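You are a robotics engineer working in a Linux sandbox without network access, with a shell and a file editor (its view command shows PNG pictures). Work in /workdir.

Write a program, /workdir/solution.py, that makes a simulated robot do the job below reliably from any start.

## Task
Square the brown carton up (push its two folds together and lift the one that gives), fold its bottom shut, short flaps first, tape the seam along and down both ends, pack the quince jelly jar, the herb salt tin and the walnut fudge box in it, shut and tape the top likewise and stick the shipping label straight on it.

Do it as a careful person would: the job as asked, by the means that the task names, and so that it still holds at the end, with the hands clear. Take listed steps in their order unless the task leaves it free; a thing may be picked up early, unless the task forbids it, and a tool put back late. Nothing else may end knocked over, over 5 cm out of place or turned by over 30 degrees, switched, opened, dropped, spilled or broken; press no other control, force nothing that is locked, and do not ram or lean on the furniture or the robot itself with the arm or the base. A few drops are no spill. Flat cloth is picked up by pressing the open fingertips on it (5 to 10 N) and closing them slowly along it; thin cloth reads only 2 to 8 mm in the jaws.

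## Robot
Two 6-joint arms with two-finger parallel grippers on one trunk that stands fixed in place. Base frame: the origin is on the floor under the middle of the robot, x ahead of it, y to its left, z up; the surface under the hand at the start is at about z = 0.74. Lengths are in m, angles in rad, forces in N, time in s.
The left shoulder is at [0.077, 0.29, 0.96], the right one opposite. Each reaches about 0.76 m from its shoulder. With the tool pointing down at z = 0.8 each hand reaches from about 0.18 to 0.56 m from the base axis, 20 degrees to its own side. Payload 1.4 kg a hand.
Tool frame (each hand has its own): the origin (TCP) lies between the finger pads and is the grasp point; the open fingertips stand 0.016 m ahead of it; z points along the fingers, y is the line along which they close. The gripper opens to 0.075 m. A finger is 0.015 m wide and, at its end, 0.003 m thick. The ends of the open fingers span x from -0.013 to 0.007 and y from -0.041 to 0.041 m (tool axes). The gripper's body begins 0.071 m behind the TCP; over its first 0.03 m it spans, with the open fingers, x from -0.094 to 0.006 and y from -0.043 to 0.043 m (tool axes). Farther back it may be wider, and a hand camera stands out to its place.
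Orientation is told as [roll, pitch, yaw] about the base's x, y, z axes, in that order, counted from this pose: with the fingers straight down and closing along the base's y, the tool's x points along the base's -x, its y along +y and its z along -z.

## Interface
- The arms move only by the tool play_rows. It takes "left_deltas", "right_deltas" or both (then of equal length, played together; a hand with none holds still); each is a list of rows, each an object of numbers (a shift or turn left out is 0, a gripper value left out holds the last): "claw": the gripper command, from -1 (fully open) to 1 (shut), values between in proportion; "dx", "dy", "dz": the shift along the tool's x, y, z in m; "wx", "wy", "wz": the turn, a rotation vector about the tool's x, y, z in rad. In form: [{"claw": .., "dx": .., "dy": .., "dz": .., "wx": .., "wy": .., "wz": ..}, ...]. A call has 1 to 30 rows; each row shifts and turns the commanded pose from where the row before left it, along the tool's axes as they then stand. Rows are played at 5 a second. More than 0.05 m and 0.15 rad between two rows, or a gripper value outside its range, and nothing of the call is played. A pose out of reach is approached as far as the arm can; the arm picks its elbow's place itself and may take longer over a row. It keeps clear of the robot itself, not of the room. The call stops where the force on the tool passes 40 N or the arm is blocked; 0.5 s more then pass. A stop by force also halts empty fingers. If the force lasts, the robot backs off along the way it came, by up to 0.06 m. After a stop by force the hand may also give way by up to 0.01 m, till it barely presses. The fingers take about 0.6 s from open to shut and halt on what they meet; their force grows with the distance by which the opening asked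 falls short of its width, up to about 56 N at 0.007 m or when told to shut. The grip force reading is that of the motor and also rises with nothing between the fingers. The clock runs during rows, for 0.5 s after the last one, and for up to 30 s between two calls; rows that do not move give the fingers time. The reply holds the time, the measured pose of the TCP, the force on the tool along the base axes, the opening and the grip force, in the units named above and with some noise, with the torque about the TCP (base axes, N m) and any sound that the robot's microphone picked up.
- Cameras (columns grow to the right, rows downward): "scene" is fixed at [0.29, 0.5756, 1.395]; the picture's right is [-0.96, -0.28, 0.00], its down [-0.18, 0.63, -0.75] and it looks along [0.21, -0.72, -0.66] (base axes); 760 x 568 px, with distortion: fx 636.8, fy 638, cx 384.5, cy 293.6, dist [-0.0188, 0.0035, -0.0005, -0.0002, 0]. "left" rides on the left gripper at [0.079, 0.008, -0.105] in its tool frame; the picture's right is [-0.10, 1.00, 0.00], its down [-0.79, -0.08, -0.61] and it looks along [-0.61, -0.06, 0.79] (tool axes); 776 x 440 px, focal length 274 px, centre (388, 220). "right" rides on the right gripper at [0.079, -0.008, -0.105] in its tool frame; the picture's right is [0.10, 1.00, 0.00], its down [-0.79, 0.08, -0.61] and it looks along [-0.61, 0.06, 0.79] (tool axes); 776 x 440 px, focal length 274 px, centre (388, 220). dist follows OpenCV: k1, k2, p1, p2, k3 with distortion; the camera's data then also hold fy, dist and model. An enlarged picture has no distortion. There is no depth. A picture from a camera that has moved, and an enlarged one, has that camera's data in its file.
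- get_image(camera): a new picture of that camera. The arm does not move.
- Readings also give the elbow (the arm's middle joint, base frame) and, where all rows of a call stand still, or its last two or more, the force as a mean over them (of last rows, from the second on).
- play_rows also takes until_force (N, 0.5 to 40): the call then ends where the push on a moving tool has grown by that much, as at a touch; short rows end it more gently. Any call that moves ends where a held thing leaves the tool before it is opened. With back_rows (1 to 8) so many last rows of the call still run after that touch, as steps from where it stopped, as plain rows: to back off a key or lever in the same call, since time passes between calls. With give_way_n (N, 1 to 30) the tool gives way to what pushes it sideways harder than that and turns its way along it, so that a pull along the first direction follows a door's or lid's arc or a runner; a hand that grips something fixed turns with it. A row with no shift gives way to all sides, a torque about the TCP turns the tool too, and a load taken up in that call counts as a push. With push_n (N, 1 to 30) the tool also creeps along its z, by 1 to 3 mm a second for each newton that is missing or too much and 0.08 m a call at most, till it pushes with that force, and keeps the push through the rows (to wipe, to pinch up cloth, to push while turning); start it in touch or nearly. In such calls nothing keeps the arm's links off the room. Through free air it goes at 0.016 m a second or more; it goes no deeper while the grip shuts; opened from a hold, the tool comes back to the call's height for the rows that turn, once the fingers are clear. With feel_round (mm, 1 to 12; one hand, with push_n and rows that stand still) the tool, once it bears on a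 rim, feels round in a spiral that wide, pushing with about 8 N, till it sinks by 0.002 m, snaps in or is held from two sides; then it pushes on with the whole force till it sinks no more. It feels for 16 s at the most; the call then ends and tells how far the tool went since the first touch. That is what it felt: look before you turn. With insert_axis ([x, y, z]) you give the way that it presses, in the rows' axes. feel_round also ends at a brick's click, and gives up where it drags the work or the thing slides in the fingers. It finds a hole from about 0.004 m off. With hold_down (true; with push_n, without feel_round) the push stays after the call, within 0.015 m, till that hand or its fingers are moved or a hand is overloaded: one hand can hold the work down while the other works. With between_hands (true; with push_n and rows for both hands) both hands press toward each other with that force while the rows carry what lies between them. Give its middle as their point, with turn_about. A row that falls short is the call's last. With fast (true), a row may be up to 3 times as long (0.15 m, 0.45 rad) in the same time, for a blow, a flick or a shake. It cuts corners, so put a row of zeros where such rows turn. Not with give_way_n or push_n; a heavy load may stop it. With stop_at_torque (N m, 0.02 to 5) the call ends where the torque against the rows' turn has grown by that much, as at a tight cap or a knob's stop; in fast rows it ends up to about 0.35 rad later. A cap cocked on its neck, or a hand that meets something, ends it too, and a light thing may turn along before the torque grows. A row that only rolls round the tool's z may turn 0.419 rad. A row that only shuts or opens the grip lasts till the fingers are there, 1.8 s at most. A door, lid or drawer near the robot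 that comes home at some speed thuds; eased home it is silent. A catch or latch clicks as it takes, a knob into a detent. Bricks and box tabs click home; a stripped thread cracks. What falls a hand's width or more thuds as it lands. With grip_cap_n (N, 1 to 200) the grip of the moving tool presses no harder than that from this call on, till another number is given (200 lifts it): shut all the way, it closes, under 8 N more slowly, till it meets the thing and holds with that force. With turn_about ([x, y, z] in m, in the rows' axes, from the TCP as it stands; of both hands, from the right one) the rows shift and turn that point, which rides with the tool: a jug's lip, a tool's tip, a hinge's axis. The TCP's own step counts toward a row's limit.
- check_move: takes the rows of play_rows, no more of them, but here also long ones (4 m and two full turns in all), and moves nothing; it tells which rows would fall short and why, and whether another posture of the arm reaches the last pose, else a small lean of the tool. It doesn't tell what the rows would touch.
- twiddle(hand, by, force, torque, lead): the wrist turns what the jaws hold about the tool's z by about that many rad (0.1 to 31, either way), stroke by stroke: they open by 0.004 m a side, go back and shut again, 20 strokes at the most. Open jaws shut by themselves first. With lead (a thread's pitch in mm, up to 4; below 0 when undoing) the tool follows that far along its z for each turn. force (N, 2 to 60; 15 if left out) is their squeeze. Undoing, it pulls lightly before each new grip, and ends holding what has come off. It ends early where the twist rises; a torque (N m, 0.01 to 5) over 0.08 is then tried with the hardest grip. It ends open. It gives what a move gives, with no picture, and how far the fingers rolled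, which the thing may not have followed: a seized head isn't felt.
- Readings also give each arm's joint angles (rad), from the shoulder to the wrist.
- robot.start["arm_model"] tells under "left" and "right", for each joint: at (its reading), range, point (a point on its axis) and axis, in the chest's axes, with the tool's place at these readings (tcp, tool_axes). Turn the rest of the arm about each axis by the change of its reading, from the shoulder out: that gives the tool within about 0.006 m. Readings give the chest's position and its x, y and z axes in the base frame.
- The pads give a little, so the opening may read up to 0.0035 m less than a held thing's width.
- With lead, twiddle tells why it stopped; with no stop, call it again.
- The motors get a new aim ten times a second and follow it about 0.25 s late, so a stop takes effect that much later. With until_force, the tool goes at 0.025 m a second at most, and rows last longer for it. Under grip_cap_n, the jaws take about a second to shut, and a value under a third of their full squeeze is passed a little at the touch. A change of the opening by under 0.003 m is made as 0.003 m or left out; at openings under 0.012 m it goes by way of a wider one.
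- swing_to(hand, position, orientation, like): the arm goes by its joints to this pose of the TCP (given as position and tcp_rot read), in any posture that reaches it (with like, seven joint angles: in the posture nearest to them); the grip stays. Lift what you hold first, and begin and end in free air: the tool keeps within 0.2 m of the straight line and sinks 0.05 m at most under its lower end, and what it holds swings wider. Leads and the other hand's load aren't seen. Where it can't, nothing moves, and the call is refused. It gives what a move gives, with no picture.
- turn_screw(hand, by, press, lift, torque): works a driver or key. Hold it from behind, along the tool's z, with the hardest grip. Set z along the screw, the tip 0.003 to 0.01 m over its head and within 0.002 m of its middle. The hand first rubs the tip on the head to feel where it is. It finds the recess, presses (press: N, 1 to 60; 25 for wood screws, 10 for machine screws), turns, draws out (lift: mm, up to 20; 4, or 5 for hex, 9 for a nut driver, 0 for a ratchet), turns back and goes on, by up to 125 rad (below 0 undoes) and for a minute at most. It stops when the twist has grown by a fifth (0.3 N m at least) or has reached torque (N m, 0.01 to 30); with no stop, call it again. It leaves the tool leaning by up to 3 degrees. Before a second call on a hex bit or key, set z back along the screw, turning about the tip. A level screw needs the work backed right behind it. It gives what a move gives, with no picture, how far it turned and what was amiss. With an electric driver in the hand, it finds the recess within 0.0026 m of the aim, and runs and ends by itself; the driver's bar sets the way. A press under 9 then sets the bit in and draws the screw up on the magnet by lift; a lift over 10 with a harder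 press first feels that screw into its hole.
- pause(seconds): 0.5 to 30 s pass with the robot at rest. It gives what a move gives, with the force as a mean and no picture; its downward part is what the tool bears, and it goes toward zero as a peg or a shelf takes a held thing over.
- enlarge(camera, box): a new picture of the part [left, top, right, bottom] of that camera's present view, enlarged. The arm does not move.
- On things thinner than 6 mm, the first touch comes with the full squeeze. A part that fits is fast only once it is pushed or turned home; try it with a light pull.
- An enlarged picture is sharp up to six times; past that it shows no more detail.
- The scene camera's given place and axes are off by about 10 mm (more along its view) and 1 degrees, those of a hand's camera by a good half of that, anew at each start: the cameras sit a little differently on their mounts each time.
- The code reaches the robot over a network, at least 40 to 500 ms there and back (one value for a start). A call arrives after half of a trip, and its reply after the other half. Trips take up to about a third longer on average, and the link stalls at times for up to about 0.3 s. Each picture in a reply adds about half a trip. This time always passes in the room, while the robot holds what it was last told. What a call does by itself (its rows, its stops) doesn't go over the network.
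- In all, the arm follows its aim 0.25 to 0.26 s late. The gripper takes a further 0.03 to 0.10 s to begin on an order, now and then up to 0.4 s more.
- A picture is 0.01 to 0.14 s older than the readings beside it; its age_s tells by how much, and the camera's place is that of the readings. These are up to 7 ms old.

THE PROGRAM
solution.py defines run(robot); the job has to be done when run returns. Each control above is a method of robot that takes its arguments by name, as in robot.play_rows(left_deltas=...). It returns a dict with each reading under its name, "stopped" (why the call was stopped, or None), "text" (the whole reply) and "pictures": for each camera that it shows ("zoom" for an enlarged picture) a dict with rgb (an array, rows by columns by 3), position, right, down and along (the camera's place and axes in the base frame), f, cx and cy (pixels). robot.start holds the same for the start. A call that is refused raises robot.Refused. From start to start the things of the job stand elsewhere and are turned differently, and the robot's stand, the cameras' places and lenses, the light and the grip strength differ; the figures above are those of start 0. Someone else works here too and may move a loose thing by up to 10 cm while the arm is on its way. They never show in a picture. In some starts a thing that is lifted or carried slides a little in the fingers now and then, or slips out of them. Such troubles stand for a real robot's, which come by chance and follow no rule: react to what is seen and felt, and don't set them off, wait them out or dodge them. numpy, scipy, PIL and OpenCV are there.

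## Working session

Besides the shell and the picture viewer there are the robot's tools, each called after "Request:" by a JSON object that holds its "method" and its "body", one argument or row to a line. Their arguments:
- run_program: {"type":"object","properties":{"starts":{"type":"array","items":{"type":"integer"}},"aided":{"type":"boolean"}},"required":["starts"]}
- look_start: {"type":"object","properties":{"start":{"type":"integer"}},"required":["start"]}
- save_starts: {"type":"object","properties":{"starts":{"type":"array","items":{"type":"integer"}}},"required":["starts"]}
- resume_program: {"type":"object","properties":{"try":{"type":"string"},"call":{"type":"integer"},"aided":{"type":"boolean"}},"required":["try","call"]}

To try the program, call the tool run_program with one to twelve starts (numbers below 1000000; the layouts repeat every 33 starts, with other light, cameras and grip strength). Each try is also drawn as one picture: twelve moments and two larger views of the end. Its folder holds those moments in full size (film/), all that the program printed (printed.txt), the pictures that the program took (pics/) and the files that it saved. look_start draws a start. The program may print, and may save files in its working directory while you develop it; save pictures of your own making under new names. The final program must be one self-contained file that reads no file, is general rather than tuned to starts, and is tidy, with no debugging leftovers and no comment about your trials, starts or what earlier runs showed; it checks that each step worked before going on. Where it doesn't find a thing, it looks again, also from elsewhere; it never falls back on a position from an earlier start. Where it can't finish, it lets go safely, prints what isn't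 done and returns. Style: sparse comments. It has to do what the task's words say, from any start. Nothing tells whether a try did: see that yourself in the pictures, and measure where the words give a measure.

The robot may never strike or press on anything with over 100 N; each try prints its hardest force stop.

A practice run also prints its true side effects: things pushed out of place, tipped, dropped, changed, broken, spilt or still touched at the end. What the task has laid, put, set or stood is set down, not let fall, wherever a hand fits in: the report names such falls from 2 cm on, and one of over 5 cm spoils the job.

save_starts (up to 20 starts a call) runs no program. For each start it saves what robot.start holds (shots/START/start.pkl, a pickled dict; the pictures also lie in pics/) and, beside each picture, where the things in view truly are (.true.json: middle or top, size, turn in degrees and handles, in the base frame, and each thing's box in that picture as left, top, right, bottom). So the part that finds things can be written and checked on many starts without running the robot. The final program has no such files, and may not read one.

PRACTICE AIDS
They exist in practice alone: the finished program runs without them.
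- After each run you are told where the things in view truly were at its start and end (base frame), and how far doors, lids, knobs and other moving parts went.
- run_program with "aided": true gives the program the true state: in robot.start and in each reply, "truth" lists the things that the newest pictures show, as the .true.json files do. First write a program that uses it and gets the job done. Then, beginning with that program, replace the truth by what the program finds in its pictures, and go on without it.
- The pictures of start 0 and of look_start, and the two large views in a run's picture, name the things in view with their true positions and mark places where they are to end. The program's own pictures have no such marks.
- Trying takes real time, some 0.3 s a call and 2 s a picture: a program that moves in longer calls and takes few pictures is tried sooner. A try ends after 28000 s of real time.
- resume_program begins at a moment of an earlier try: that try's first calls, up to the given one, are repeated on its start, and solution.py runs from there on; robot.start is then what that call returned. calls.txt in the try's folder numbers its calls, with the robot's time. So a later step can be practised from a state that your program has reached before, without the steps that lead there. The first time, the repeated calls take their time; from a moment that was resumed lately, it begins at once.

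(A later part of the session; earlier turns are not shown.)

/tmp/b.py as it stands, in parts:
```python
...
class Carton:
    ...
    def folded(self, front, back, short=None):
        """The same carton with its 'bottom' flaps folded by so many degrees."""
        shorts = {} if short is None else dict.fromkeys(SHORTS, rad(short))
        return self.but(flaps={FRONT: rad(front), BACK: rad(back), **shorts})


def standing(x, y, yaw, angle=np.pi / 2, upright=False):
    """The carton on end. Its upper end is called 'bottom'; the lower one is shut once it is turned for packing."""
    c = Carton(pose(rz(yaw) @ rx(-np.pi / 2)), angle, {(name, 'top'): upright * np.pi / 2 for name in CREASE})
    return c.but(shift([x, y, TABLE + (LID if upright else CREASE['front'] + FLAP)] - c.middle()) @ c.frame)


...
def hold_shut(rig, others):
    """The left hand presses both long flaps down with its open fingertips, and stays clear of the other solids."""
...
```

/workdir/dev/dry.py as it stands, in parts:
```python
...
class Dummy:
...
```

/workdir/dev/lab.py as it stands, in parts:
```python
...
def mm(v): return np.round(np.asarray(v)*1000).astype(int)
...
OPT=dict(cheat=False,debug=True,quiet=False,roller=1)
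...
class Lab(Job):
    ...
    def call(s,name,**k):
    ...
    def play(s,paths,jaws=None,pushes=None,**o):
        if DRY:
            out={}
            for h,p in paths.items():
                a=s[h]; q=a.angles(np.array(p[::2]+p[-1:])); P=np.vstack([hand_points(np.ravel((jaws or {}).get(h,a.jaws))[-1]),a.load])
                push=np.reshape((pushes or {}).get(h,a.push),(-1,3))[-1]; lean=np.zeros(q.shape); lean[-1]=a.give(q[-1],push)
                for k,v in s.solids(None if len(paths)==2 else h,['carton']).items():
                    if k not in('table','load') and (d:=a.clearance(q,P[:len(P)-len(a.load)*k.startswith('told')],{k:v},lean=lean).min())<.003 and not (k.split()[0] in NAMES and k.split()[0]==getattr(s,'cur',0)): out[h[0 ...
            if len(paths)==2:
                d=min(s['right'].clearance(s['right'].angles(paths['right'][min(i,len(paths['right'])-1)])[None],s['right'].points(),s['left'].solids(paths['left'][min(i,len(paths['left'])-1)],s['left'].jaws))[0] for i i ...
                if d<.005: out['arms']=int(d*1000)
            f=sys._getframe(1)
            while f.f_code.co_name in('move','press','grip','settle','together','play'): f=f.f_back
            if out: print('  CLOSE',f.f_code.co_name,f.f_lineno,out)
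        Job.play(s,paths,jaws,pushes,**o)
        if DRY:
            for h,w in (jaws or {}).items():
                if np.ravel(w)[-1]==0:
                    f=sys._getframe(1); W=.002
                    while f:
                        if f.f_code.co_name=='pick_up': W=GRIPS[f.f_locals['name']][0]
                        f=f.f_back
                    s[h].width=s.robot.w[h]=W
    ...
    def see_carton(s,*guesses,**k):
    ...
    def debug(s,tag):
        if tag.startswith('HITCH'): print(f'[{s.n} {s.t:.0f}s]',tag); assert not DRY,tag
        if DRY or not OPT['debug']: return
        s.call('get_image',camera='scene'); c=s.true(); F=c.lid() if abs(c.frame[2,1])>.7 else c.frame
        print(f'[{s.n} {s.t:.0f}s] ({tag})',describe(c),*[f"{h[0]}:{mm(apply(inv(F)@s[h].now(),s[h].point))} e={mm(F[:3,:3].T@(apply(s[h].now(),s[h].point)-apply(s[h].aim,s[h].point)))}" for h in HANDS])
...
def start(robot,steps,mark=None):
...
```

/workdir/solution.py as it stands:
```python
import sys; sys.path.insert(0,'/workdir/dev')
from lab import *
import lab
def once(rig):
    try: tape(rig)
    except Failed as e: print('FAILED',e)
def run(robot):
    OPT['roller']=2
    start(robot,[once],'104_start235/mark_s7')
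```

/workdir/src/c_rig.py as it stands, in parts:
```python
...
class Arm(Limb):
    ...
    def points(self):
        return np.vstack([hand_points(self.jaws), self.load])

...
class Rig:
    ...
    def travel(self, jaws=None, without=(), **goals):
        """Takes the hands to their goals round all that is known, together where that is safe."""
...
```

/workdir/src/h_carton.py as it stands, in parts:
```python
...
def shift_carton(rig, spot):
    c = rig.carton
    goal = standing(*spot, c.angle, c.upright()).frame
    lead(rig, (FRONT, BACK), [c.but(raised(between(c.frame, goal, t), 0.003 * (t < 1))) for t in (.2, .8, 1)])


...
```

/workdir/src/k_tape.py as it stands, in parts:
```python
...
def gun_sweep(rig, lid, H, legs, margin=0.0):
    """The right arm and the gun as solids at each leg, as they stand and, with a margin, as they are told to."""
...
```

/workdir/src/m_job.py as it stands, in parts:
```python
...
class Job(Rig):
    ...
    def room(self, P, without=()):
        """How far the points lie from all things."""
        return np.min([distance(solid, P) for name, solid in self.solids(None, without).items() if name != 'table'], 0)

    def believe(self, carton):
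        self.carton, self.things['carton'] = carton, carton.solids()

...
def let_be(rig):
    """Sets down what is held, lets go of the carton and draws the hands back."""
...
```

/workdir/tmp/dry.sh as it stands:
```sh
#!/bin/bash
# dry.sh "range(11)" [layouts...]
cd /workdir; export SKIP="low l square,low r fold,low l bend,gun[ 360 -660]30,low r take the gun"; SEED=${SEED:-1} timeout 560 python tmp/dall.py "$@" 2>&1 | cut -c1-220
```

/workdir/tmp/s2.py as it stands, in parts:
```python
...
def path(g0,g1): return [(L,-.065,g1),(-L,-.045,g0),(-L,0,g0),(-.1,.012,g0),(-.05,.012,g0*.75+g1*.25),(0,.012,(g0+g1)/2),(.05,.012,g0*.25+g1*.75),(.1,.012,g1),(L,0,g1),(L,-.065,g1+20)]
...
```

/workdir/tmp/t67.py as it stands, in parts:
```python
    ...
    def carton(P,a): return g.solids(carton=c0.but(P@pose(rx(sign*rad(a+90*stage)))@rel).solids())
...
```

```bash
cd /workdir; sed -n 14,47p runs/104_start240/log.txt | cut -c1-250; echo; sed -n 17,34p runs/104_start244/log.txt | cut -c1-250; sed -n 209,316p src/h_carton.py
```

```text
[83 182s] (103 0.0072 0.0113) [ 492 -147  746] yaw=-72 up=0.00 wall=2.1  l:[  40 -131    4] e=[-5  2  0] r:[ 94 -92 128] e=[-10  -8  -1]
[85 186s] (eased) [ 492 -147  746] yaw=-72 up=0.00 wall=2.1  l:[  40 -131    4] e=[-5  2  0] r:[244 -88 146] e=[ 1 -2 -1]
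[88 189s] (unpinned) [ 492 -147  746] yaw=-72 up=0.00 wall=2.1  l:[  46 -167   43] e=[ 1 -1  3] r:[243 -88 147] e=[ 1 -2  0]
[95 205s] open_up [ 492 -147  746] yaw=-72 up=0.00 wall=2.1  | err=[ 0.4 -0.  -0.3] rot=[-0.   0.   0.2] wall-0.1  slr:0.49/2.5 slrr:0.62/0.9 
MARK half call 95
[99 213s] open_up? [ 492 -147  746] yaw=-72 up=0.00 wall=2.1  | err=[ 0.   0.9 -0.3] rot=[-0.   0.   0.4] wall-0.1  slr:0.90/1.1 
[104 220s] (pin -0.1270 0.0066) [ 492 -147  746] yaw=-72 up=0.00 wall=2.1  l:[  21 -130    3] e=[-1 -3 -1] r:[261 -67  41] e=[4 4 1]
[109 227s] (pin -0.1224 0.0019) [ 493 -147  746] yaw=-72 up=0.00 wall=2.1  l:[  21 -126    5] e=[-1 -3  1] r:[261 -68  41] e=[4 4 1]
[114 234s] (touch) [ 494 -146  746] yaw=-72 up=0.00 wall=2.1  l:[  21 -126    6] e=[-1 -2  2] r:[253 -73  10] e=[ 5 -1  5]
[116 237s] (18 0.0042 0.0060) [ 495 -139  763] yaw=-72 up=-0.00 wall=15.9  l:[  21 -126    5] e=[-4  0  2] r:[248 -73  43] e=[ 6  4 -1]
  TEXT 117 stopped in row 4 (left hand): the force on the tool passed its limit at 40 N (the readings are from after the stop); the commanded pose is now the measured one
[117 239s] HITCH the arm was stopped (stopped in row 4 (left hand): the force on the tool passed its limit at 40 N (the readings are from after the stop); the commanded pose is now the measured one)
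[118 239s] (HITCH the arm was stopped (stopped in row 4 (left hand): the force on the tool passed its limit at 40 N (the readings are from after the stop); the commanded pose is now the measured one)) [ 499 -111  746] yaw=-69 up=0.00 wall=2.0  l:[  4
Starting afresh, since the arm was stopped (stopped in row 4 (left hand): the force on the tool passed its limit at 40 N (the readings are from after the stop); the commanded pose is now the measured one).
[129 258s] persist [ 499 -110  746] yaw=-69 up=-0.00 wall=2.0  | err=[-4.4 -4.1  2.2] rot=[ 0.  -0.   0.6] wall+1.9 rb+6 fb+11 lb+7 slr:0.65/1.9 BAD
[132 268s] pick_up jar at [445 169] moved [0 0] err [-2.   0.9] -0.0 tilt 0 1
[141 285s] put_down jar at [325 298] moved [-5 -2] err [-3.4 -0.1] 0.0 tilt 0 1
[145 289s] slide_flat? [ 499 -111  746] yaw=-69 up=-0.00 wall=2.0  | err=[ 1.5  0.9 -0.5] rot=[ 0.  -0.1  0.4] wall-0.2 fb+11 slr:0.80/2.2 
[151 299s] (squeezed) [ 500 -112  746] yaw=-69 up=0.00 wall=2.1  l:[-107   -1    1] e=[ 6 -1  0] r:[256   3   4] e=[ 2  0 -1]
[153 301s] (slid) [ 473 -115  746] yaw=-69 up=0.00 wall=2.1  l:[-107   -2   -1] e=[ 6  3 -1] r:[253   3   4] e=[-1  4 -1]
[158 304s] slide_flat [ 471 -115  746] yaw=-70 up=0.00 wall=2.2  | err=[ 1.8  2.1 -0.7] rot=[-0.1  0.   1.1] wall-0.5 fb+7 slr:0.88/2.4 
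[162 312s] open_up? [ 471 -115  746] yaw=-70 up=0.00 wall=2.2  | err=[ 3.  -2.4 -0.4] rot=[-0.   0.   0.5] wall-0.3  slr:0.89/1.9 
[167 318s] (pin -0.1270 0.0034) [ 471 -115  746] yaw=-70 up=0.00 wall=2.2  l:[  29 -128    5] e=[ 3 -2  1] r:[257 -71  36] e=[ 1 -5 -3]
[172 325s] (pin -0.1247 0.0011) [ 471 -115  746] yaw=-70 up=0.00 wall=2.2  l:[  30 -126    6] e=[ 3 -3  2] r:[257 -71  35] e=[ 0 -6 -4]
[180 336s] (touch) [ 472 -115  746] yaw=-70 up=0.00 wall=2.1  l:[  30 -125    7] e=[ 3 -1  3] r:[253 -68   9] e=[0 2 5]
[182 339s] (18 0.0018 0.0050) [ 471 -110  765] yaw=-69 up=0.00 wall=16.9  l:[  30 -125    6] e=[2 0 3] r:[247 -68  44] e=[ 3  5 -1]
[184 341s] (36 0.0030 0.0093) [ 469 -100  783] yaw=-69 up=0.01 wall=32.6  l:[  30 -125    7] e=[2 1 3] r:[230 -68  80] e=[8 6 1]
[186 343s] (58 0.0031 0.0078) [462 -83 803] yaw=-69 up=0.01 wall=53.8  l:[  30 -125    7] e=[2 1 3] r:[190 -71 110] e=[ 8  3 -1]
[188 346s] (103 0.0032 0.0066) [441 -27 815] yaw=-69 up=-0.00 wall=103.0 rb=5 l:[  30 -125    6] e=[2 2 3] r:[ 82 -74 134] e=[-4  1  5]
[190 349s] (eased) [466 -90 796] yaw=-69 up=0.00 wall=45.4  l:[  30 -125    6] e=[2 2 3] r:[228 -76 147] e=[2 0 0]
[193 353s] (unpinned) [466 -90 796] yaw=-68 up=-0.00 wall=45.4  l:[  32 -157   41] e=[5 0 2] r:[228 -77 148] e=[2 0 1]
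[197 358s] open_up [466 -90 795] yaw=-69 up=-0.00 wall=45.4  | err=[-1.6 -0.3 -1.3] rot=[-0.  -0.1  0.4] wall-1.1  slr:0.59/1.8 
MARK half call 197
[201 368s] stand_up? [466 -90 795] yaw=-69 up=-0.00 wall=45.4  | err=[-2.8 -1.  -0. ] rot=[-0.  -0.1  0.4] wall+0.4 fb-6 slr:0.61/2.0 

MARK half call 88
[92 176s] stand_up? [ 422 -195  792] yaw=-116 up=-0.00 wall=41.6  | err=[ 0.3  1.6 -0.8] rot=[-0.1 -0.  -0.4] wall-0.8  slr:0.66/1.6 
[97 190s] (stood) [ 433 -155  874] yaw=135 up=-0.99 wall=49.2  l:[ 457 -165  142] e=[0 0 4] r:[-17  55  36] e=[0 1 2]
[99 192s] (let go) [ 412 -144  866] yaw=149 up=-1.00 wall=49.1  l:[ 363 -256  199] e=[0 1 5] r:[-31  62  38] e=[1 0 1]
[103 194s] stand_up [ 412 -144  866] yaw=149 up=-1.00 wall=49.1  | err=[-0.5  0.5  0.1] rot=[-0.   0.  -0.6] wall+0.5  slr:0.68/2.2 
MARK stood call 103
[107 200s] square_up? [ 412 -144  866] yaw=149 up=-1.00 wall=49.1  | err=[-0.2  0.2  0.1] rot=[ 0.   0.  -0.4] wall-0.2  slr:0.84/2.1 
[110 205s] HITCH the left hand cannot reach
[111 205s] (HITCH the left hand cannot reach) [ 409 -148  869] yaw=147 up=-1.00 wall=48.8 bb=-15 fb=-19 l:[-46 -71  34] e=[-2  7  4] r:[48 64 32] e=[ 3  1 -2]
Starting afresh, since the left hand cannot reach.
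[122 222s] persist [ 422 -122  866] yaw=160 up=-1.00 wall=49.9 fb=-6 | err=[-0.5  0.4  0.1] rot=[-0.   0.  -0.2] wall+0.3 lb+9 slr:0.75/2.1 
[127 227s] lead? [ 422 -122  866] yaw=160 up=-1.00 wall=49.9 fb=-6 | err=[-1.4 -1.7  0.1] rot=[ 0.   0.  -0.1] wall+0.3 lb+8 slr:0.73/2.1 
[136 238s] lead [ 439 -175  866] yaw=134 up=-1.00 wall=49.7 fb=-6 | err=[-0.7 -1.2  0.1] rot=[ 0.   0.  -0.5] wall-1.5 lb+8 slr:0.68/2.4 
  low l square the carton: m=0.32 z=[ 0.36 -0.68 -0.64]
[140 243s] square_up? [ 439 -175  866] yaw=134 up=-1.00 wall=49.7 fb=-6 | err=[-0.2  0.6  0.2] rot=[-0.   0.  -0.5] wall-0.3  slr:0.83/2.0 
[146 256s] (sheared) [ 420 -148  874] yaw=127 up=-1.00 wall=135.0 bb=-12 fb=-20 l:[110 -64  26] e=[-7 -8 -1] r:[-52  60  35] e=[13 10 -4]
[152 261s] square_up [ 416 -158  866] yaw=124 up=-1.00 wall=87.5 fb=-8 | err=[-0.3  0.2  0.2] rot=[-0.   0.  -0.2] wall+0.1  slr:0.82/2.0 
MARK s2 call 152
def tilted(E, degrees):
    """The carton's frame when it is tilted about the far edge of its lowest flap, which lies at E."""
    return E @ pose(rx(-rad(degrees))) @ shift(-EDGE)


def astride(F, degrees, aside):
    """A flap's frame, tipped outward about its free edge and shifted to its outer side."""
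    return F @ shift(EY * FLAP) @ pose(rx(-rad(degrees))) @ shift([0, -FLAP, -aside])


def rising(c, lift, askew):
    """The states of the half-open carton on its way from lying to standing at the work spot."""
    goal = standing(*np.add(SPOT[False], [0, 0, rad(askew)]), c.angle)
    first, last = c.frame @ shift(EDGE), goal.frame @ shift(EDGE) @ pose(rx(np.pi / 2))
    way = [(0, 34, 0, .5), (.05, 38, .6, 1), (.25, 45, 1, 1), (.5, 52, 1, 1), (.75, 62, 1, 1), (1, 72, .5, 1),
           (1, 78, 0, .5), (1, 90, 0, .1)]
    return [c.but(tilted(raised(between(first, last, t), up * lift), tilt), flaps={BACK: SPLAY * hanging})
            for t, tilt, up, hanging in way]


def before_flap(c, pitch):
    return shift(EZ * .015 - c.frame[:3, 1] * .035) @ astride(c.flap(*BACK), pitch, .022)


def plan_standing(rig, c, askews=(0,)):
    """The merit of the right hand's best hold on the upper long flap, that hold, its pitch, and the carton's way."""
    holds, slant, place = pinches(range(-56, 57, 8), (-.06, -.03, 0, .03, .06), 0.035)
    around, best = rig.solids(without=rig.movable), (-9, None, None, None)
    for askew, lift, pitch in zip(*grid(askews, (.03, .06, .09), (40, 52))):
        way, extra = rising(c, lift, askew), lift + 0.005 * (pitch + askew) - 0.23
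        stages = [(T, {**around, **s.solids([BACK])})
                  for T, s in ((before_flap(c, pitch), c), *((s.flap(*BACK), s) for s in way))]
        k, merit = rig['right'].best_of(holds, stages, hand_points(.02), abs(place) * 2 + abs(slant) * .002)
        merit = min(merit, rig.room(np.vstack([s.points() for s in way]), rig.movable).min() / 0.025)
        best = max(best, (merit - extra, holds[k], pitch, way), key=lambda plan: plan[0])
        if merit > 0.7:
            break
    return best


def stand_up(rig):
    """The right hand takes the half-open carton by its upper long flap and stands it bottom up."""
    c = rig.carton
    merit, H, pitch, way = plan_standing(rig, c, (0, 20, 40))
    need(merit > -0.1, 'the right hand finds no way to stand the carton up')
    A = astride(c.flap(*BACK), pitch, .022) @ H
    rig.travel(right=before_flap(c, pitch) @ H, jaws={'right': OPEN})
    rig.confirm()
    rig.expect(way[-1], c)
    rig.move(right=A, step=.015)
    skews = np.linspace(pitch, 0, 7)
    widths = 0.035 * np.sin(rad(skews)) + 0.004
    path = [astride(c.but(tilted(c.frame @ shift(EDGE), .7 * (pitch - skew))).flap(*BACK, -rad(.3 * (pitch - skew))),
                    skew, (width - 0.004) / 2) @ H for skew, width in zip(skews, widths)]
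    rig.play({'right': [between(A, path[0], .5), path[0], path[0], *path, path[-1], path[-1]]},
             {'right': [widths[0] + .004] * 3 + [*widths[1:-1], 0]})
    pinched(rig, 'right')
    poses = [s.flap(*BACK) @ H for s in way]
    for part in (poses[1:6], poses[6:]):
        rig.move(right=part, step=.022)
    rig.settle('right', tries=1)
    rig.debug('stood')
    rig.grip('right', [.01, .03, .05], 5)
    rig.debug('let go')
    rig.move(right=raised(poses[-1], 0.012) @ shift(-EZ * 0.06))
    rig.review()


def square_up(rig, most=152):
    """Both hands take a long flap and push the two sharp folds together, past square, so that it stays square."""
    c, flaps = rig.carton, {'right': BACK, 'left': FRONT}
    holds, slant, place = pinches(range(-48, 49, 8), (-.06, -.03, 0, .03, .06), 0.035)

    def sheared(angle, up=0.006):
        s = standing(*SQUARED, rad(angle))
        return s.but(raised(s.frame, up), flaps=dict.fromkeys(flaps.values(), SPLAY))

    states = [c.but(raised(c.frame, 0.006), flaps=dict.fromkeys(flaps.values(), SPLAY)), sheared(95), sheared(most)]
    H = {}
    for hand, flap in flaps.items():
        stages = []
        for s, out in ((states[0], .04), *((s, 0) for s in states)):
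            other = rig['right'].solids(s.flap(*BACK) @ H['right'], .02) if H else {}
            stages.append((s.flap(*flap) @ shift(EY * out), {**rig.solids(carton=s.solids([flap])), **other}))
        H[hand] = holds[rig[hand].select('square the carton', holds, stages, hand_points(.02),
                                         abs(place) * 2 + abs(slant) * .002)]

    def both(states):
        return {hand: [s.flap(*flap) @ H[hand] for s in states] for hand, flap in flaps.items()}

    A = {hand: astride(c.flap(*flap), np.degrees(c.flaps.get(flap, 0) - SPLAY), 0) @ H[hand]
         for hand, flap in flaps.items()}
    rig.travel(**{hand: T @ shift(-EZ * .055) for hand, T in A.items()}, jaws=dict.fromkeys(HANDS, .06))
    rig.confirm(0.012)
    rig.expect(standing(*SQUARED, rad(88)).folded(-6, -6))
    rig.move(**A, step=.02)
    rig.together(both([states[0].but(c.frame)]), jaws=dict.fromkeys(HANDS, 0))
    rig.press(2, left=0 * EZ)
    pinched(rig, *HANDS)
    rig.together(both([states[0], *map(sheared, np.linspace(np.degrees(c.angle) + 10, most, 11))]), .02)
    rig.call('pause', seconds=4)
    rig.debug('sheared')
    rig.together(both([*map(sheared, np.linspace(most, 88, 6)), sheared(88, 0)]), .02)
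    rig.play({hand: [rig[hand].aim] * 3 for hand in HANDS}, dict.fromkeys(HANDS, .05))
    rig.move(**{hand: raised(rig[hand].aim, .012) @ shift(-EZ * .075) for hand in HANDS})
    rig.review()
```

```bash
cd /workdir; sed -i "s/if f.f_code.co_name=='pick_up': W=/if f.f_code.co_name=='take': W=/" dev/lab.py; (TILT=7 tmp/dry.sh "range(11)" 0 4 9 > tmp/d1.txt &  TILT=-6 tmp/dry.sh "range(11)" 0 4 9 > tmp/d2.txt; wait); cat tmp/d1.txt tmp/d2.txt
cat > tmp/t85.py <<'E'
import sys,os; os.environ['DRY']='1'; os.environ['SEED']='1'; sys.path.insert(0,'/workdir/dev')
from dry import Dummy
from lab import *
import lab
OPT['quiet']=True
R=np.random.default_rng(0)
def trial(g):
    for k in GOODS: g.things.pop(k)
    for up in (False,True):
      for bend in (0,45,53):
        res=[]
        for i in range(8):
            d=R.normal(size=2); d*=R.uniform(.03,.08)/np.linalg.norm(d); spot=np.add(SPOT[up],[*d,R.uniform(-.25,.25)])
            c=standing(*spot,rad(90),up); c=c.folded(bend,bend,87) if bend else c
            if g.room(c.points(),['carton']).min()<.003: continue
            g.believe(c)
            try: shift_carton(g,SPOT[up]); res.append('ok')
            except Failed as e: res.append(f'{mm(d)} {str(e)[:22]}')
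            g.travel(**REST)
        print(up,bend,res)
start(Dummy(int(sys.argv[1])),[0,1,trial])
E
python tmp/t85.py 0 2>&1 | cut -c1-250
```

```text
0 (75s,759s): off [ 2 -2] [0 3]; gun[ 360 -660]10; box[390   0]; jar[410 -20]; tin[410 -20]; CLOSE sweep 278 {'l:sheet ': 1}
4 (87s,812s): off [0 0] [0 2]; gun[ 380 -700]10; jar[550 100]; box[370 180]; slide[-13   1]-10; box[370 -20]; jar[370 -20]; tin[370 -20]
9 (40s,755s): off [-5  1] [ 0 -1]; gun[ 360 -660]20; box[370 -20]; jar[370 -20]; tin[370 -20]
0 (75s,760s): off [ 2 -2] [0 3]; gun[ 360 -660]10; box[390   0]; jar[410 -20]; tin[410 -20]; CLOSE sweep 278 {'l:sheet ': 1}
4 (85s,811s): off [0 0] [0 2]; gun[ 380 -700]10; jar[550 100]; box[370 180]; slide[-13   1]-10; box[370 -20]; jar[370 -20]; tin[370 -20]
9 (40s,754s): off [-5  1] [ 0 -1]; gun[ 360 -660]20; box[370 -20]; jar[370 -20]; tin[370 -20]
off [ 2 -2] [0 3]
False 0 ['ok', 'ok', 'ok', 'ok', 'ok', 'ok', 'ok', 'ok']
False 45 ['ok', 'ok', 'ok', 'ok', 'ok', 'ok', 'ok', 'ok']
False 53 ['ok', 'ok', 'ok', 'ok', 'ok', 'ok', 'ok', 'ok']
True 0 ['ok', 'ok', 'ok', 'ok', 'ok', 'ok', 'ok', 'ok']
True 45 ['ok', 'ok', 'ok', 'ok', 'ok', 'ok', 'ok', 'ok']
True 53 ['[-35 -71] no hand finds a way to', '[-67 -30] no hand finds a way to', 'ok', 'ok', 'ok', 'ok', 'ok', 'ok']
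```

```bash
cd /workdir; cat > solution.py <<'E'
import sys; sys.path.insert(0,'/workdir/dev')
from lab import *
def run(robot):
    OPT['roller']=3
    start(robot,[8],'104_start235/mark_s7')
E
```

```text
(no output)
```

Request:
{"method": "resume_program", "body": {
  "try": "104_start235",
  "call": 525,
  "aided": true
}}

```text
start 235: the program ran to its end; ended at 996 s after 92 calls; force stops 0; side effects: none; picture: runs/106_start235/film.png
truly, at the start (base frame, m): brown carton middle [0.491, -0.227, 0.742], turned -78.0 degrees; quince jelly jar middle [0.43, -0.026, 0.777], turned -83.0 degrees; brown carton inside top [0.445, -0.237, 0.816], turned -78.0 degrees; herb salt tin middle [0.452, 0.089, 0.77], turned -75.0 degrees; walnut fudge box middle [0.325, -0.05, 0.758], turned 148.0 degrees; shipping label middle [0.554, -0.035, 0.815], turned -88.0 degrees; brown carton left bottom flap middle [0.4, -0.213, 0.748], turned to 0.0 degrees (shut 90.0, open 0.0); brown carton front bottom flap middle [0.403, -0.246, 0.742], turned to 0.0 degrees (shut 90.0, open 0.0); brown carton back bottom flap middle [0.433, -0.387, 0.751], turned to 0.0 degrees (shut 90.0, open 0.0); brown carton left wall middle [0.484, -0.195, 0.748], turned to 2.0 degrees (shut 90.0, open 0.0); brown carton back wall middle [0.521, -0.369, 0.751], turned to 178.0 degrees (shut 90.0, open 0.0); brown carton left top flap middle [0.569, -0.177, 0.748], turned to 0.0 degrees (shut 90.0, open 0.0); brown carton front top flap middle [0.579, -0.208, 0.742], turned to 0.0 degrees (shut 90.0, open 0.0); red tape gun middle [0.452, -0.558, 0.769], turned -2.0 degrees; brown carton back top flap middle [0.609, -0.35, 0.751], turned to 0.0 degrees (shut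 90.0, open 0.0); label stand middle [0.584, -0.034, 0.777], turned -88.0 degrees
truly, at the end (base frame, m): brown carton middle [0.438, -0.25, 0.795], turned 133.0 degrees; walnut fudge box middle [0.514, -0.177, 0.765], turned -48.0 degrees; shipping label middle [0.554, -0.035, 0.815], turned -88.0 degrees; red tape gun middle [0.355, -0.699, 0.769], turned 8.0 degrees
truly, parts that move: brown carton left bottom flap turns from 90 (shut) to 0 (open) degrees: 0 at the start, 0 to 89.7 on the way, 89.7 at the end; brown carton front bottom flap turns from 90 (shut) to 0 (open) degrees: 0 at the start, 0 to 90 on the way, 90 at the end; brown carton back bottom flap turns from 90 (shut) to 0 (open) degrees: 0 at the start, 0 to 90 on the way, 90 at the end; brown carton left wall turns from 90 (shut) to 0 (open) degrees: 2 at the start, 2 to 88.9 on the way, 88.9 at the end; brown carton back wall turns from 90 (shut) to 0 (open) degrees: 178 at the start, 91.1 to 178 on the way, 91.1 at the end; brown carton left top flap turns from 90 (shut) to 0 (open) degrees: 0 at the start, 0 to 90 on the way, 90 at the end; brown carton front top flap turns from 90 (shut) to 0 (open) degrees: 0 at the start, 0 to 90.3 on the way, 90.3 at the end; brown carton back top flap turns from 90 (shut) to 0 (open) degrees: 0 at the start, 0 to 90.3 on the way, 90.3 at the end
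```

```bash
cd /workdir; grep -E "hold|true|HITCH|tape |snap|put_down|MARK" runs/106_start235/log.txt | cut -c1-170; cat > solution.py <<'E'
import sys; sys.path.insert(0,'/workdir/dev')
from lab import *
def away(d):
    def step(rig):
        try: shift_carton(rig,np.add(SPOT[True],d))
        except Failed as e: rig.debug('HITCH '+str(e)); let_be(rig); rig.see_carton(rig.carton,*rig.outcomes)
    return step
def squash(rig):
    rig.travel(**REST); hold_shut(rig,gun_sweep(rig,rig.carton.lid(),BACKHAND,FAR_HALF[[1,6,9,-1]])); rig.call('pause',seconds=20); let_be(rig); rig.see_carton(rig.carton,*rig.outcomes)
def run(robot):
    OPT['roller']=3
    start(robot,[away([.03,-.03,-.12]),away([0,0,0]),squash,away([-.04,0,.15]),squash,away([.04,0,-.14]),squash,8],'104_start235/mark_s7')
E
```

```text
[529 857s] hold_shut? [ 486 -200  795] yaw=133 up=-1.00 wall=91.1 bb=45 fb=44 lb=87 rb=87 | err=[ 1.2 -0.4 -0.2] rot=[ 0.   0.  -0.1] wall-0.2  slr:0.65/1.6 
[538 866s] hold_shut? [ 486 -200  795] yaw=133 up=-1.00 wall=91.1 bb=90 fb=90 lb=90 rb=90 | err=[ 1.7 -1.  -0.2] rot=[-0.  -0.  -0.2] wall+0.3  slr:0.69/1.7 
  hold 546 [-1  0 -5] [ 3.6  6.2  0.  -0.3] 0.93 w 21.8 21.8
  hold 548 [-1  0 -5] [ 3.6  6.2  0.1 -0.3] 0.93 w 21.8 21.8
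  hold 554 [-1  0 -5] [ 8.   6.2  0.6 -0.4] 0.91 w 21.8 21.8
MARK ready1 call 555
   561 [-120.5  -24.    84.     5.5    0.7] at [-123   -4  -19] w 21.8 F [-5.  1. -8.] true [-123   -5  -18] slip [-0.  1. -0.] tilt 92 lid [2 0 0]
   577 [ 0.  12.  56.   0.5 -6. ] at [ 4 -2 11] w 21.8 F [-2. -3.  2.] true [ 3 -3 13] slip [-0.  1.  0.] tilt 92 lid [2 0 0]
   589 [120.5 -33.   30.   -5.5  -0.8] at [117   3 -34] w 21.8 F [ 5. -0. -1.] true [121   1 -38] slip [-0.  1. -0.] tilt 90 lid [2 0 0]
  TEXT 593 heard: snap
[608 975s] put_down gun at [ 351 -701] moved [-2 -1] err [-0.  -0.2] 1.3 tilt 0 1
  tape sl 1.0
  tape slr 1.0
  tape slr 1.0
MARK s8 call 617
```

Request:
{"method": "resume_program", "body": {
  "try": "104_start235",
  "call": 525,
  "aided": true
}}

```text
start 235: the program ran to its end; ended at 1232 s after 224 calls; force stops 0; side effects: none; picture: runs/107_start235/film.png
truly, at the start (base frame, m): brown carton middle [0.491, -0.227, 0.742], turned -78.0 degrees; quince jelly jar middle [0.43, -0.026, 0.777], turned -83.0 degrees; brown carton inside top [0.445, -0.237, 0.816], turned -78.0 degrees; herb salt tin middle [0.452, 0.089, 0.77], turned -75.0 degrees; walnut fudge box middle [0.325, -0.05, 0.758], turned 148.0 degrees; shipping label middle [0.554, -0.035, 0.815], turned -88.0 degrees; brown carton left bottom flap middle [0.4, -0.213, 0.748], turned to 0.0 degrees (shut 90.0, open 0.0); brown carton front bottom flap middle [0.403, -0.246, 0.742], turned to 0.0 degrees (shut 90.0, open 0.0); brown carton back bottom flap middle [0.433, -0.387, 0.751], turned to 0.0 degrees (shut 90.0, open 0.0); brown carton left wall middle [0.484, -0.195, 0.748], turned to 2.0 degrees (shut 90.0, open 0.0); brown carton back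 wall middle [0.521, -0.369, 0.751], turned to 178.0 degrees (shut 90.0, open 0.0); brown carton left top flap middle [0.569, -0.177, 0.748], turned to 0.0 degrees (shut 90.0, open 0.0); brown carton front top flap middle [0.579, -0.208, 0.742], turned to 0.0 degrees (shut 90.0, open 0.0); red tape gun middle [0.452, -0.558, 0.769], turned -2.0 degrees; brown carton back top flap middle [0.609, -0.35, 0.751], turned to 0.0 degrees (shut 90.0, open 0.0); label stand middle [0.584, -0.034, 0.777], turned -88.0 degrees
truly, at the end (base frame, m): brown carton middle [0.406, -0.26, 0.795], turned 142.0 degrees; walnut fudge box middle [0.47, -0.176, 0.765], turned -40.0 degrees; shipping label middle [0.554, -0.035, 0.815], turned -88.0 degrees; red tape gun middle [0.358, -0.699, 0.769], turned 9.0 degrees
truly, parts that move: brown carton left bottom flap turns from 90 (shut) to 0 (open) degrees: 0 at the start, 0 to 89.7 on the way, 89.7 at the end; brown carton front bottom flap turns from 90 (shut) to 0 (open) degrees: 0 at the start, 0 to 90 on the way, 90 at the end; brown carton back bottom flap turns from 90 (shut) to 0 (open) degrees: 0 at the start, 0 to 90 on the way, 90 at the end; brown carton left wall turns from 90 (shut) to 0 (open) degrees: 2 at the start, 2 to 88.9 on the way, 88.7 at the end; brown carton back wall turns from 90 (shut) to 0 (open) degrees: 178 at the start, 91.1 to 178 on the way, 91.3 at the end; brown carton left top flap turns from 90 (shut) to 0 (open) degrees: 0 at the start, 0 to 90 on the way, 89.9 at the end; brown carton front top flap turns from 90 (shut) to 0 (open) degrees: 0 at the start, 0 to 90.4 on the way, 90.3 at the end; brown carton back top flap turns from 90 (shut) to 0 (open) degrees: 0 at the start, 0 to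 90.3 on the way, 90 at the end
```

```bash
cd /workdir; grep -E "hold |lead|low|true|HITCH|tape |snap|put_down|MARK|FAILED" runs/107_start235/log.txt | cut -c1-170
```

```text
[530 860s] lead? [ 486 -200  795] yaw=133 up=-1.00 wall=91.1 bb=45 fb=44 lb=87 rb=87 | err=[ 0.  -1.2 -0.2] rot=[-0.  -0.   0.6] wall-0.4  slr:0.73/1.6 
[542 875s] lead [ 513 -233  795] yaw=126 up=-1.00 wall=91.1 bb=45 fb=45 lb=87 rb=87 | err=[-0.2 -1.2 -0.3] rot=[ 0.  -0.   0.7] wall-0.1  slr:0.81/1.7 
[547 878s] lead? [ 513 -233  795] yaw=126 up=-1.00 wall=91.1 bb=45 fb=45 lb=87 rb=87 | err=[-1.6 -1.4 -0.3] rot=[ 0.  -0.   1.2] wall-0.6  slr:0.74/1.8 
[558 892s] lead [ 484 -203  795] yaw=132 up=-1.00 wall=91.1 bb=45 fb=45 lb=87 rb=87 | err=[-0.9 -1.7 -0.2] rot=[-0.  -0.   1.1] wall-0.6  slr:0.63/1.8 
[587 956s] lead? [ 484 -203  795] yaw=132 up=-1.00 wall=91.1 bb=53 fb=53 lb=88 rb=88 | err=[ 0.6 -0.6 -0.2] rot=[ 0.  -0.   0.1] wall+0.0  slr:0.83/1.6 
[598 969s] lead [ 445 -202  795] yaw=142 up=-1.00 wall=91.1 bb=53 fb=51 lb=88 rb=88 | err=[ 0.6 -0.8 -0.2] rot=[ 0.  -0.  -0.1] wall-0.1  slr:0.71/1.6 
[623 1024s] HITCH no hand finds a way to take the carton by a flap
[624 1024s] (HITCH no hand finds a way to take the carton by a flap) [ 445 -202  795] yaw=142 up=-1.00 wall=91.2 bb=53 fb=53 lb=88 rb=88 l:[ 457 -233  266] e=[ 2 -1  1] r
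  hold 680 [ 0  0 -5] [3.1 6.8 0.  0.9] 0.93 w 21.8 21.8
  hold 682 [ 0  0 -5] [3.3 6.8 0.3 0.4] 0.93 w 21.8 21.8
  hold 686 [ 0  0 -5] [8.2 6.8 3.8 0.1] 0.92 w 21.8 21.8
MARK ready1 call 687
   693 [-120.5  -24.    84.     5.5    0.7] at [-126   -4  -22] w 21.8 F [-5. -0. -7.] true [-122   -3  -20] slip [-0.  1. -0.] tilt 92 lid [1 0 0]
   709 [ 0.  12.  56.   0.5 -6. ] at [ 1 -1 11] w 21.8 F [-2. -1.  4.] true [ 1  2 12] slip [-0.  0.  0.] tilt 91 lid [1 0 0]
   721 [120.5 -33.   30.   -5.5  -0.8] at [117   3 -32] w 21.8 F [ 4. -0. -1.] true [119   3 -36] slip [-0.  0.  0.] tilt 90 lid [1 0 0]
  TEXT 725 heard: snap
[740 1211s] put_down gun at [ 353 -701] moved [ 1 -2] err [-0.3 -0.6] 0.7 tilt 0 1
  tape sl 1.0
  tape slr 1.0
  tape slr 1.0
MARK s8 call 749
```

```bash
cd /workdir; for d in runs/101_* runs/104_*; do echo $d $(grep -E "^  label" $d/log.txt | tail -1 | cut -c1-140) $(grep -E "yaw=" $d/log.txt | tail -1 | grep -o "yaw=[0-9]*"); done; cat src/l_label.py; grep -n "def debug_label" -A2 dev/lab.py | cut -c150-500
```

```text
runs/101_start219 label slrr [-0.5 -3.4 -0.9 -0. 0. 0. ] 0.60 [0.6 0.6 1.1] true [ 0 -3 1] -0.5 0 yaw=150
runs/101_start223 label slr [-3.9 0. 1. 0. -0. 0. ] 0.63 [0.7 0.7 0.9] true [-4 1 1] 1.5 0 yaw=133
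runs/101_start225 label slrr [ 1.6 -6.9 -1. 0. 0. 0. ] 0.61 [0.6 0.6 0.9] true [ 2 -7 1] -0.8 0 yaw=133
runs/101_start226 label slr [-5. -0.2 -0. -0. 0. -0. ] 0.62 [0.6 0.6 1. ] true [-6 1 1] 0.2 0 yaw=132
runs/101_start227 label slr [-3.5 -3.9 -0.6 0. 0. -0. ] 0.60 [0.7 0.7 1.2] true [-5 -3 1] -0.2 0 yaw=132
runs/101_start228 label slr [ 0.7 0.2 -0.3 0. 0. -0. ] 0.61 [0.7 0.7 1.1] true [ 0 -1 1] -0.4 0 yaw=133
runs/101_start229 label slr [ 1.9 -6.1 -1.1 0. -0. 0. ] 0.59 [0.7 0.7 1. ] true [ 1 -4 1] -0.7 0 yaw=131
runs/101_start230 yaw=134
runs/101_start231 label slr [ 4.7 0.1 -0.2 -0. 0. 0. ] 0.56 [0.9 0.9 1.4] true [5 2 1] -0.1 0 yaw=133
runs/101_start232 label slr [ 2.4 -4.7 2.7 0. 0. 0. ] 0.64 [0.7 0.8 1.1] true [ 3 -3 1] 2.8 0 yaw=133
runs/101_start237 label slr [ 4.2 -1.1 -0.3 -0. 0. -0. ] 0.62 [0.6 0.6 1. ] true [ 2 -2 1] -0.5 0 yaw=134
runs/101_start239 label slr [ 3. -0.3 1. -0. 0. -0. ] 0.59 [0.7 0.7 1. ] true [3 2 1] 0.8 0 yaw=133
runs/104_start220 label slr [ 2.6 -5.5 0.1 0. 0. -0. ] 0.59 [0.7 0.7 1.1] true [ 1 -5 1] -0.6 0 yaw=130
runs/104_start230 label slr [-2.9 -1.5 -0.4 0. 0. 0. ] 0.63 [0.7 0.7 1.1] true [-3 0 1] -0.8 0 yaw=133
runs/104_start233 label slr [-5.2 -3.7 -0.5 -0. 0. -0. ] 0.63 [0.7 0.7 1.2] true [-6 -3 1] -0.8 0 yaw=133
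runs/104_start234 label slrrr [ 9.8 0.6 -1.9 0. -0. 0. ] 0.59 [0.5 0.5 0.9] true [9 0 1] -1.5 0 yaw=133
runs/104_start235 label slr [ 5.4 -6.9 -2.5 0. 0. 0. ] 0.56 [0.6 0.7 1. ] true [ 3 -6 1] -2.7 0 yaw=135
runs/104_start236 label slrr [ 4.1 0.7 0.1 0. 0. -0. ] 0.64 [0.6 0.6 0.9] true [2 2 1] -0.4 0 yaw=131
runs/104_start238 label slr [ 1.1 3.1 -2.2 0. 0. -0. ] 0.56 [0.9 0.8 1.4] true [1 4 1] -2.2 0 yaw=132
runs/104_start240 label slrrr [ 1.4 0.2 -4.1 0. 0. -0. ] 0.71 [0.5 0.5 0.8] true [0 0 1] -4.7 0 yaw=132
runs/104_start241 label slr [ 1.8 0.6 -0.8 0. 0. -0. ] 0.58 [0.8 0.8 1.3] true [2 3 1] -1.0 0 yaw=132
runs/104_start242 label slr [-1.9 0.2 -2. 0. -0. -0. ] 0.62 [0.8 0.8 1.3] true [-2 3 1] -2.4 0 yaw=133
runs/104_start243 label slrr [-1.7 -6.4 -0.3 -0. 0. -0. ] 0.71 [0.5 0.5 0.9] true [-1 -5 1] 0.5 0 yaw=134
runs/104_start244 label slr [ 4.6 -1.3 0.2 -0. 0. -0. ] 0.61 [0.7 0.7 1.1] true [ 4 -1 1] 0.3 0 yaw=132
# ---------------------------------------------------------------- the label

def plan_label(rig, L, lid):
    """A pinch on the label's overhanging corner, how the label tips in it on the stand, and its place on the lid."""
    slant, side, roll, turn, first, last = grid(range(15, 76, 15), (-1, 1), (-1, 1), (0, 180), range(0, 31, 5),
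                                                (5, 10, 15))
    ahead, up = np.c_[np.cos(rad(slant)), -side * np.sin(rad(slant)), 0 * slant], roll[:, None] * EZ
    tips = np.c_[0 * slant - 0.03, side * 0.02, 0 * slant]
    holds = pose(np.stack([np.cross(up, ahead), up, ahead], -1), tips) @ shift(-TIP)

    def tipped(pitch, across):
        corner = np.c_[0 * slant + LABEL[0] / 2, -side * across, 0 * slant]
        return shift(corner) @ pose(rotv(np.cross(EZ, ahead) * rad(pitch)[:, None])) @ shift(-corner)

    taken = tipped(first, 0.02)
    places = pose(rz(rad(turn))) @ shift(side[:, None] * EY * 0.037)
    laid = places @ tipped(last, LABEL[1] / 2)
    meeting = pose((taken @ holds)[:, :3, :3], tips) @ shift(-TIP)
    low = pose((laid @ holds)[:, :3, :3], apply(places @ holds, TIP) + EZ * 0.006) @ shift(-TIP)
    options = np.array([meeting @ shift(-EZ * 0.04), meeting, taken @ holds, laid @ holds, low @ shift(-EZ * 0.04)])
    stages = [(T, rig.solids(without=['sheet'])) for T in (L, L, L, lid, lid)]
    k = rig['left'].select('place the label', options, stages,
                           beyond_tips(0.01), first * .012 + last * .015 + abs(slant - 60) * .003, 0.008)
    return holds[k], meeting[k], taken[k], places[k], laid[k], low[k]


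def take_label(rig, lid):
    """The left hand pinches the label's overhanging corner and lifts it off its stand. Returns the plan for it."""
    L = raised(rig.see('label', 'left', closely=True), LABEL_HEIGHT)
    H, meeting, taken, place, laid, low = plan_label(rig, L, lid)
    rig.travel(left=L @ meeting @ shift(-EZ * 0.04), jaws={'left': 0.035})
    del rig.things['sheet']
    rig.move(left=L @ meeting, step=0.015)
    rig.settle('left')
    parts = np.linspace(0, 1, 7)
    rig.play({'left': [between(L @ meeting, L @ taken @ H, t) for t in parts] + [L @ taken @ H] * 2},
             {'left': 0.024 * (1 - parts)})
    rig.move(left=raised(rig['left'].aim, 0.025), step=0.008)
    rig['left'].carry(apply(inv(H), shell([*-LABEL / 2, 0], [*LABEL / 2, 0], .02)))
    return H, lid @ place, lid @ laid @ H, lid @ low


def see_label(rig, L, held):
    """How the label lies off the pose L, if clearly so, as a motion in the level plane, and its outline's share."""
    def motion(x):
        return shift(L[:3, 3] + [*x[:2], 0]) @ pose(rz(x[2])) @ shift(-L[:3, 3])

    def model(x):
        third = LABEL[0] / 3
        T, droop = nudge(motion(x) @ L, [0, 0, *x[3:6], 0]) @ shift(-EX * LABEL[0] / 2), pose(ry(x[6]), EX * third)
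        return [([plate(F, [-.001, -LABEL[1] / 2], [third, LABEL[1] / 2], 0)
                  for F in (T, T @ droop, T @ droop @ droop)], LIGHT)]

    views = rig.glance(apply(L, shell([-.09] * 3, [.09] * 3, 1)))
    spread = [.01, .01, .2, *np.array([.005, .15, .1, .06]) * (1 if held else 0.02)]
    for aside in (.5, 0, None):
        x, share, errors = fit(views, model, np.r_[np.zeros(6), 0.12 * held], spread, (.02, .012, .008, .004, .003))
        rig.debug_label(views, L, x[:6], share, errors)
        off = np.abs(x[:3]) > [0.007, 0.007, rad(4)]
        if aside is None or (share > 0.55 and errors[:2].max() < 0.003 and not off.any()):
            return motion(x[:3] * off), share
        views += rig.visit('right', L[:3, 3], [.3, aside, -1], 0.28)


def stick_label(rig):
    """The left hand lays the label on one half of the lid; the right one presses it on, part by part."""
    left, lid = rig['left'], rig.see_carton(rig.carton).lid()
    H, D, T, low = take_label(rig, lid)
    rig.travel(left=raised(T, 0.03))
    rig.settle('left')
    left.carry()
    off, share = see_label(rig, left.now() @ inv(H), True)
    need(share > 0.3, 'the label is not in the fingers')
    back = rig.see_carton(rig.carton).lid() @ inv(lid)
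    D, T, low = back @ D, back @ inv(off) @ T, back @ inv(off) @ low
    dabs = [D @ shift([u, v, 0]) for u, v in ((.025, 0), (.042, 0), (.008, 0), (-.012, 0), (-.04, 0))]
    stages = [*((dabs[0], {**rig.solids(), **left.solids(low @ shift(-EZ * back), .01)}) for back in (0, .04)),
              (raised(dabs[0], .04), {**rig.solids(), **left.solids(raised(T, .03), .01)}),
              (dabs[1], rig.solids()), (dabs[-1], rig.solids())]
    K = rig['right'].choose('press the label on', stages, lambda R: 0.5 * np.arccos(-R[:, 2, 2]))

    def dab(P):
        rig.move(right=[raised(P @ K, .015), raised(P @ K, .003)], step=.015)
        rig.move(right=P @ K, step=.005, pushes={'right': -EZ * 6})

    def lift():
        rig.press(right=0 * EZ)
        rig.move(right=raised(rig['right'].aim, .015))

    rig.move(left=raised(T, 0.02))
    rig.settle('left')
    rig.move(left=[T, low], step=.008)
    rig.travel(right=raised(dabs[0] @ K, .04), jaws={'right': 0})
    dab(dabs[0])
    rig.grip('left', .008, 3)
    rig.move(left=raised(low, .002) @ shift(-EZ * .04), step=.008)
    rig.travel(left=REST['left'])
    for P in dabs[1:]:
        lift()
        dab(P)
    lift()
    rig.travel(right=REST['right'])
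    rig.label = D


def check_label(rig):
    off, share = see_label(rig, rig.label, False)
    need(share > 0.3, 'the label is not on the lid')
    need(abs(heading(off[:3, 0])) < rad(10), 'the label is on askew')

(errors[:3]*[1000,1000,57]).round(1),'true',mm(apply(s.M,t['centre'])-L[:3,3]),deg(wrap(rad(t['yaw']+90)+heading(s.M[:3,0])-heading(L[:3,0]),np.pi)).round(1),t['tilt'])
```

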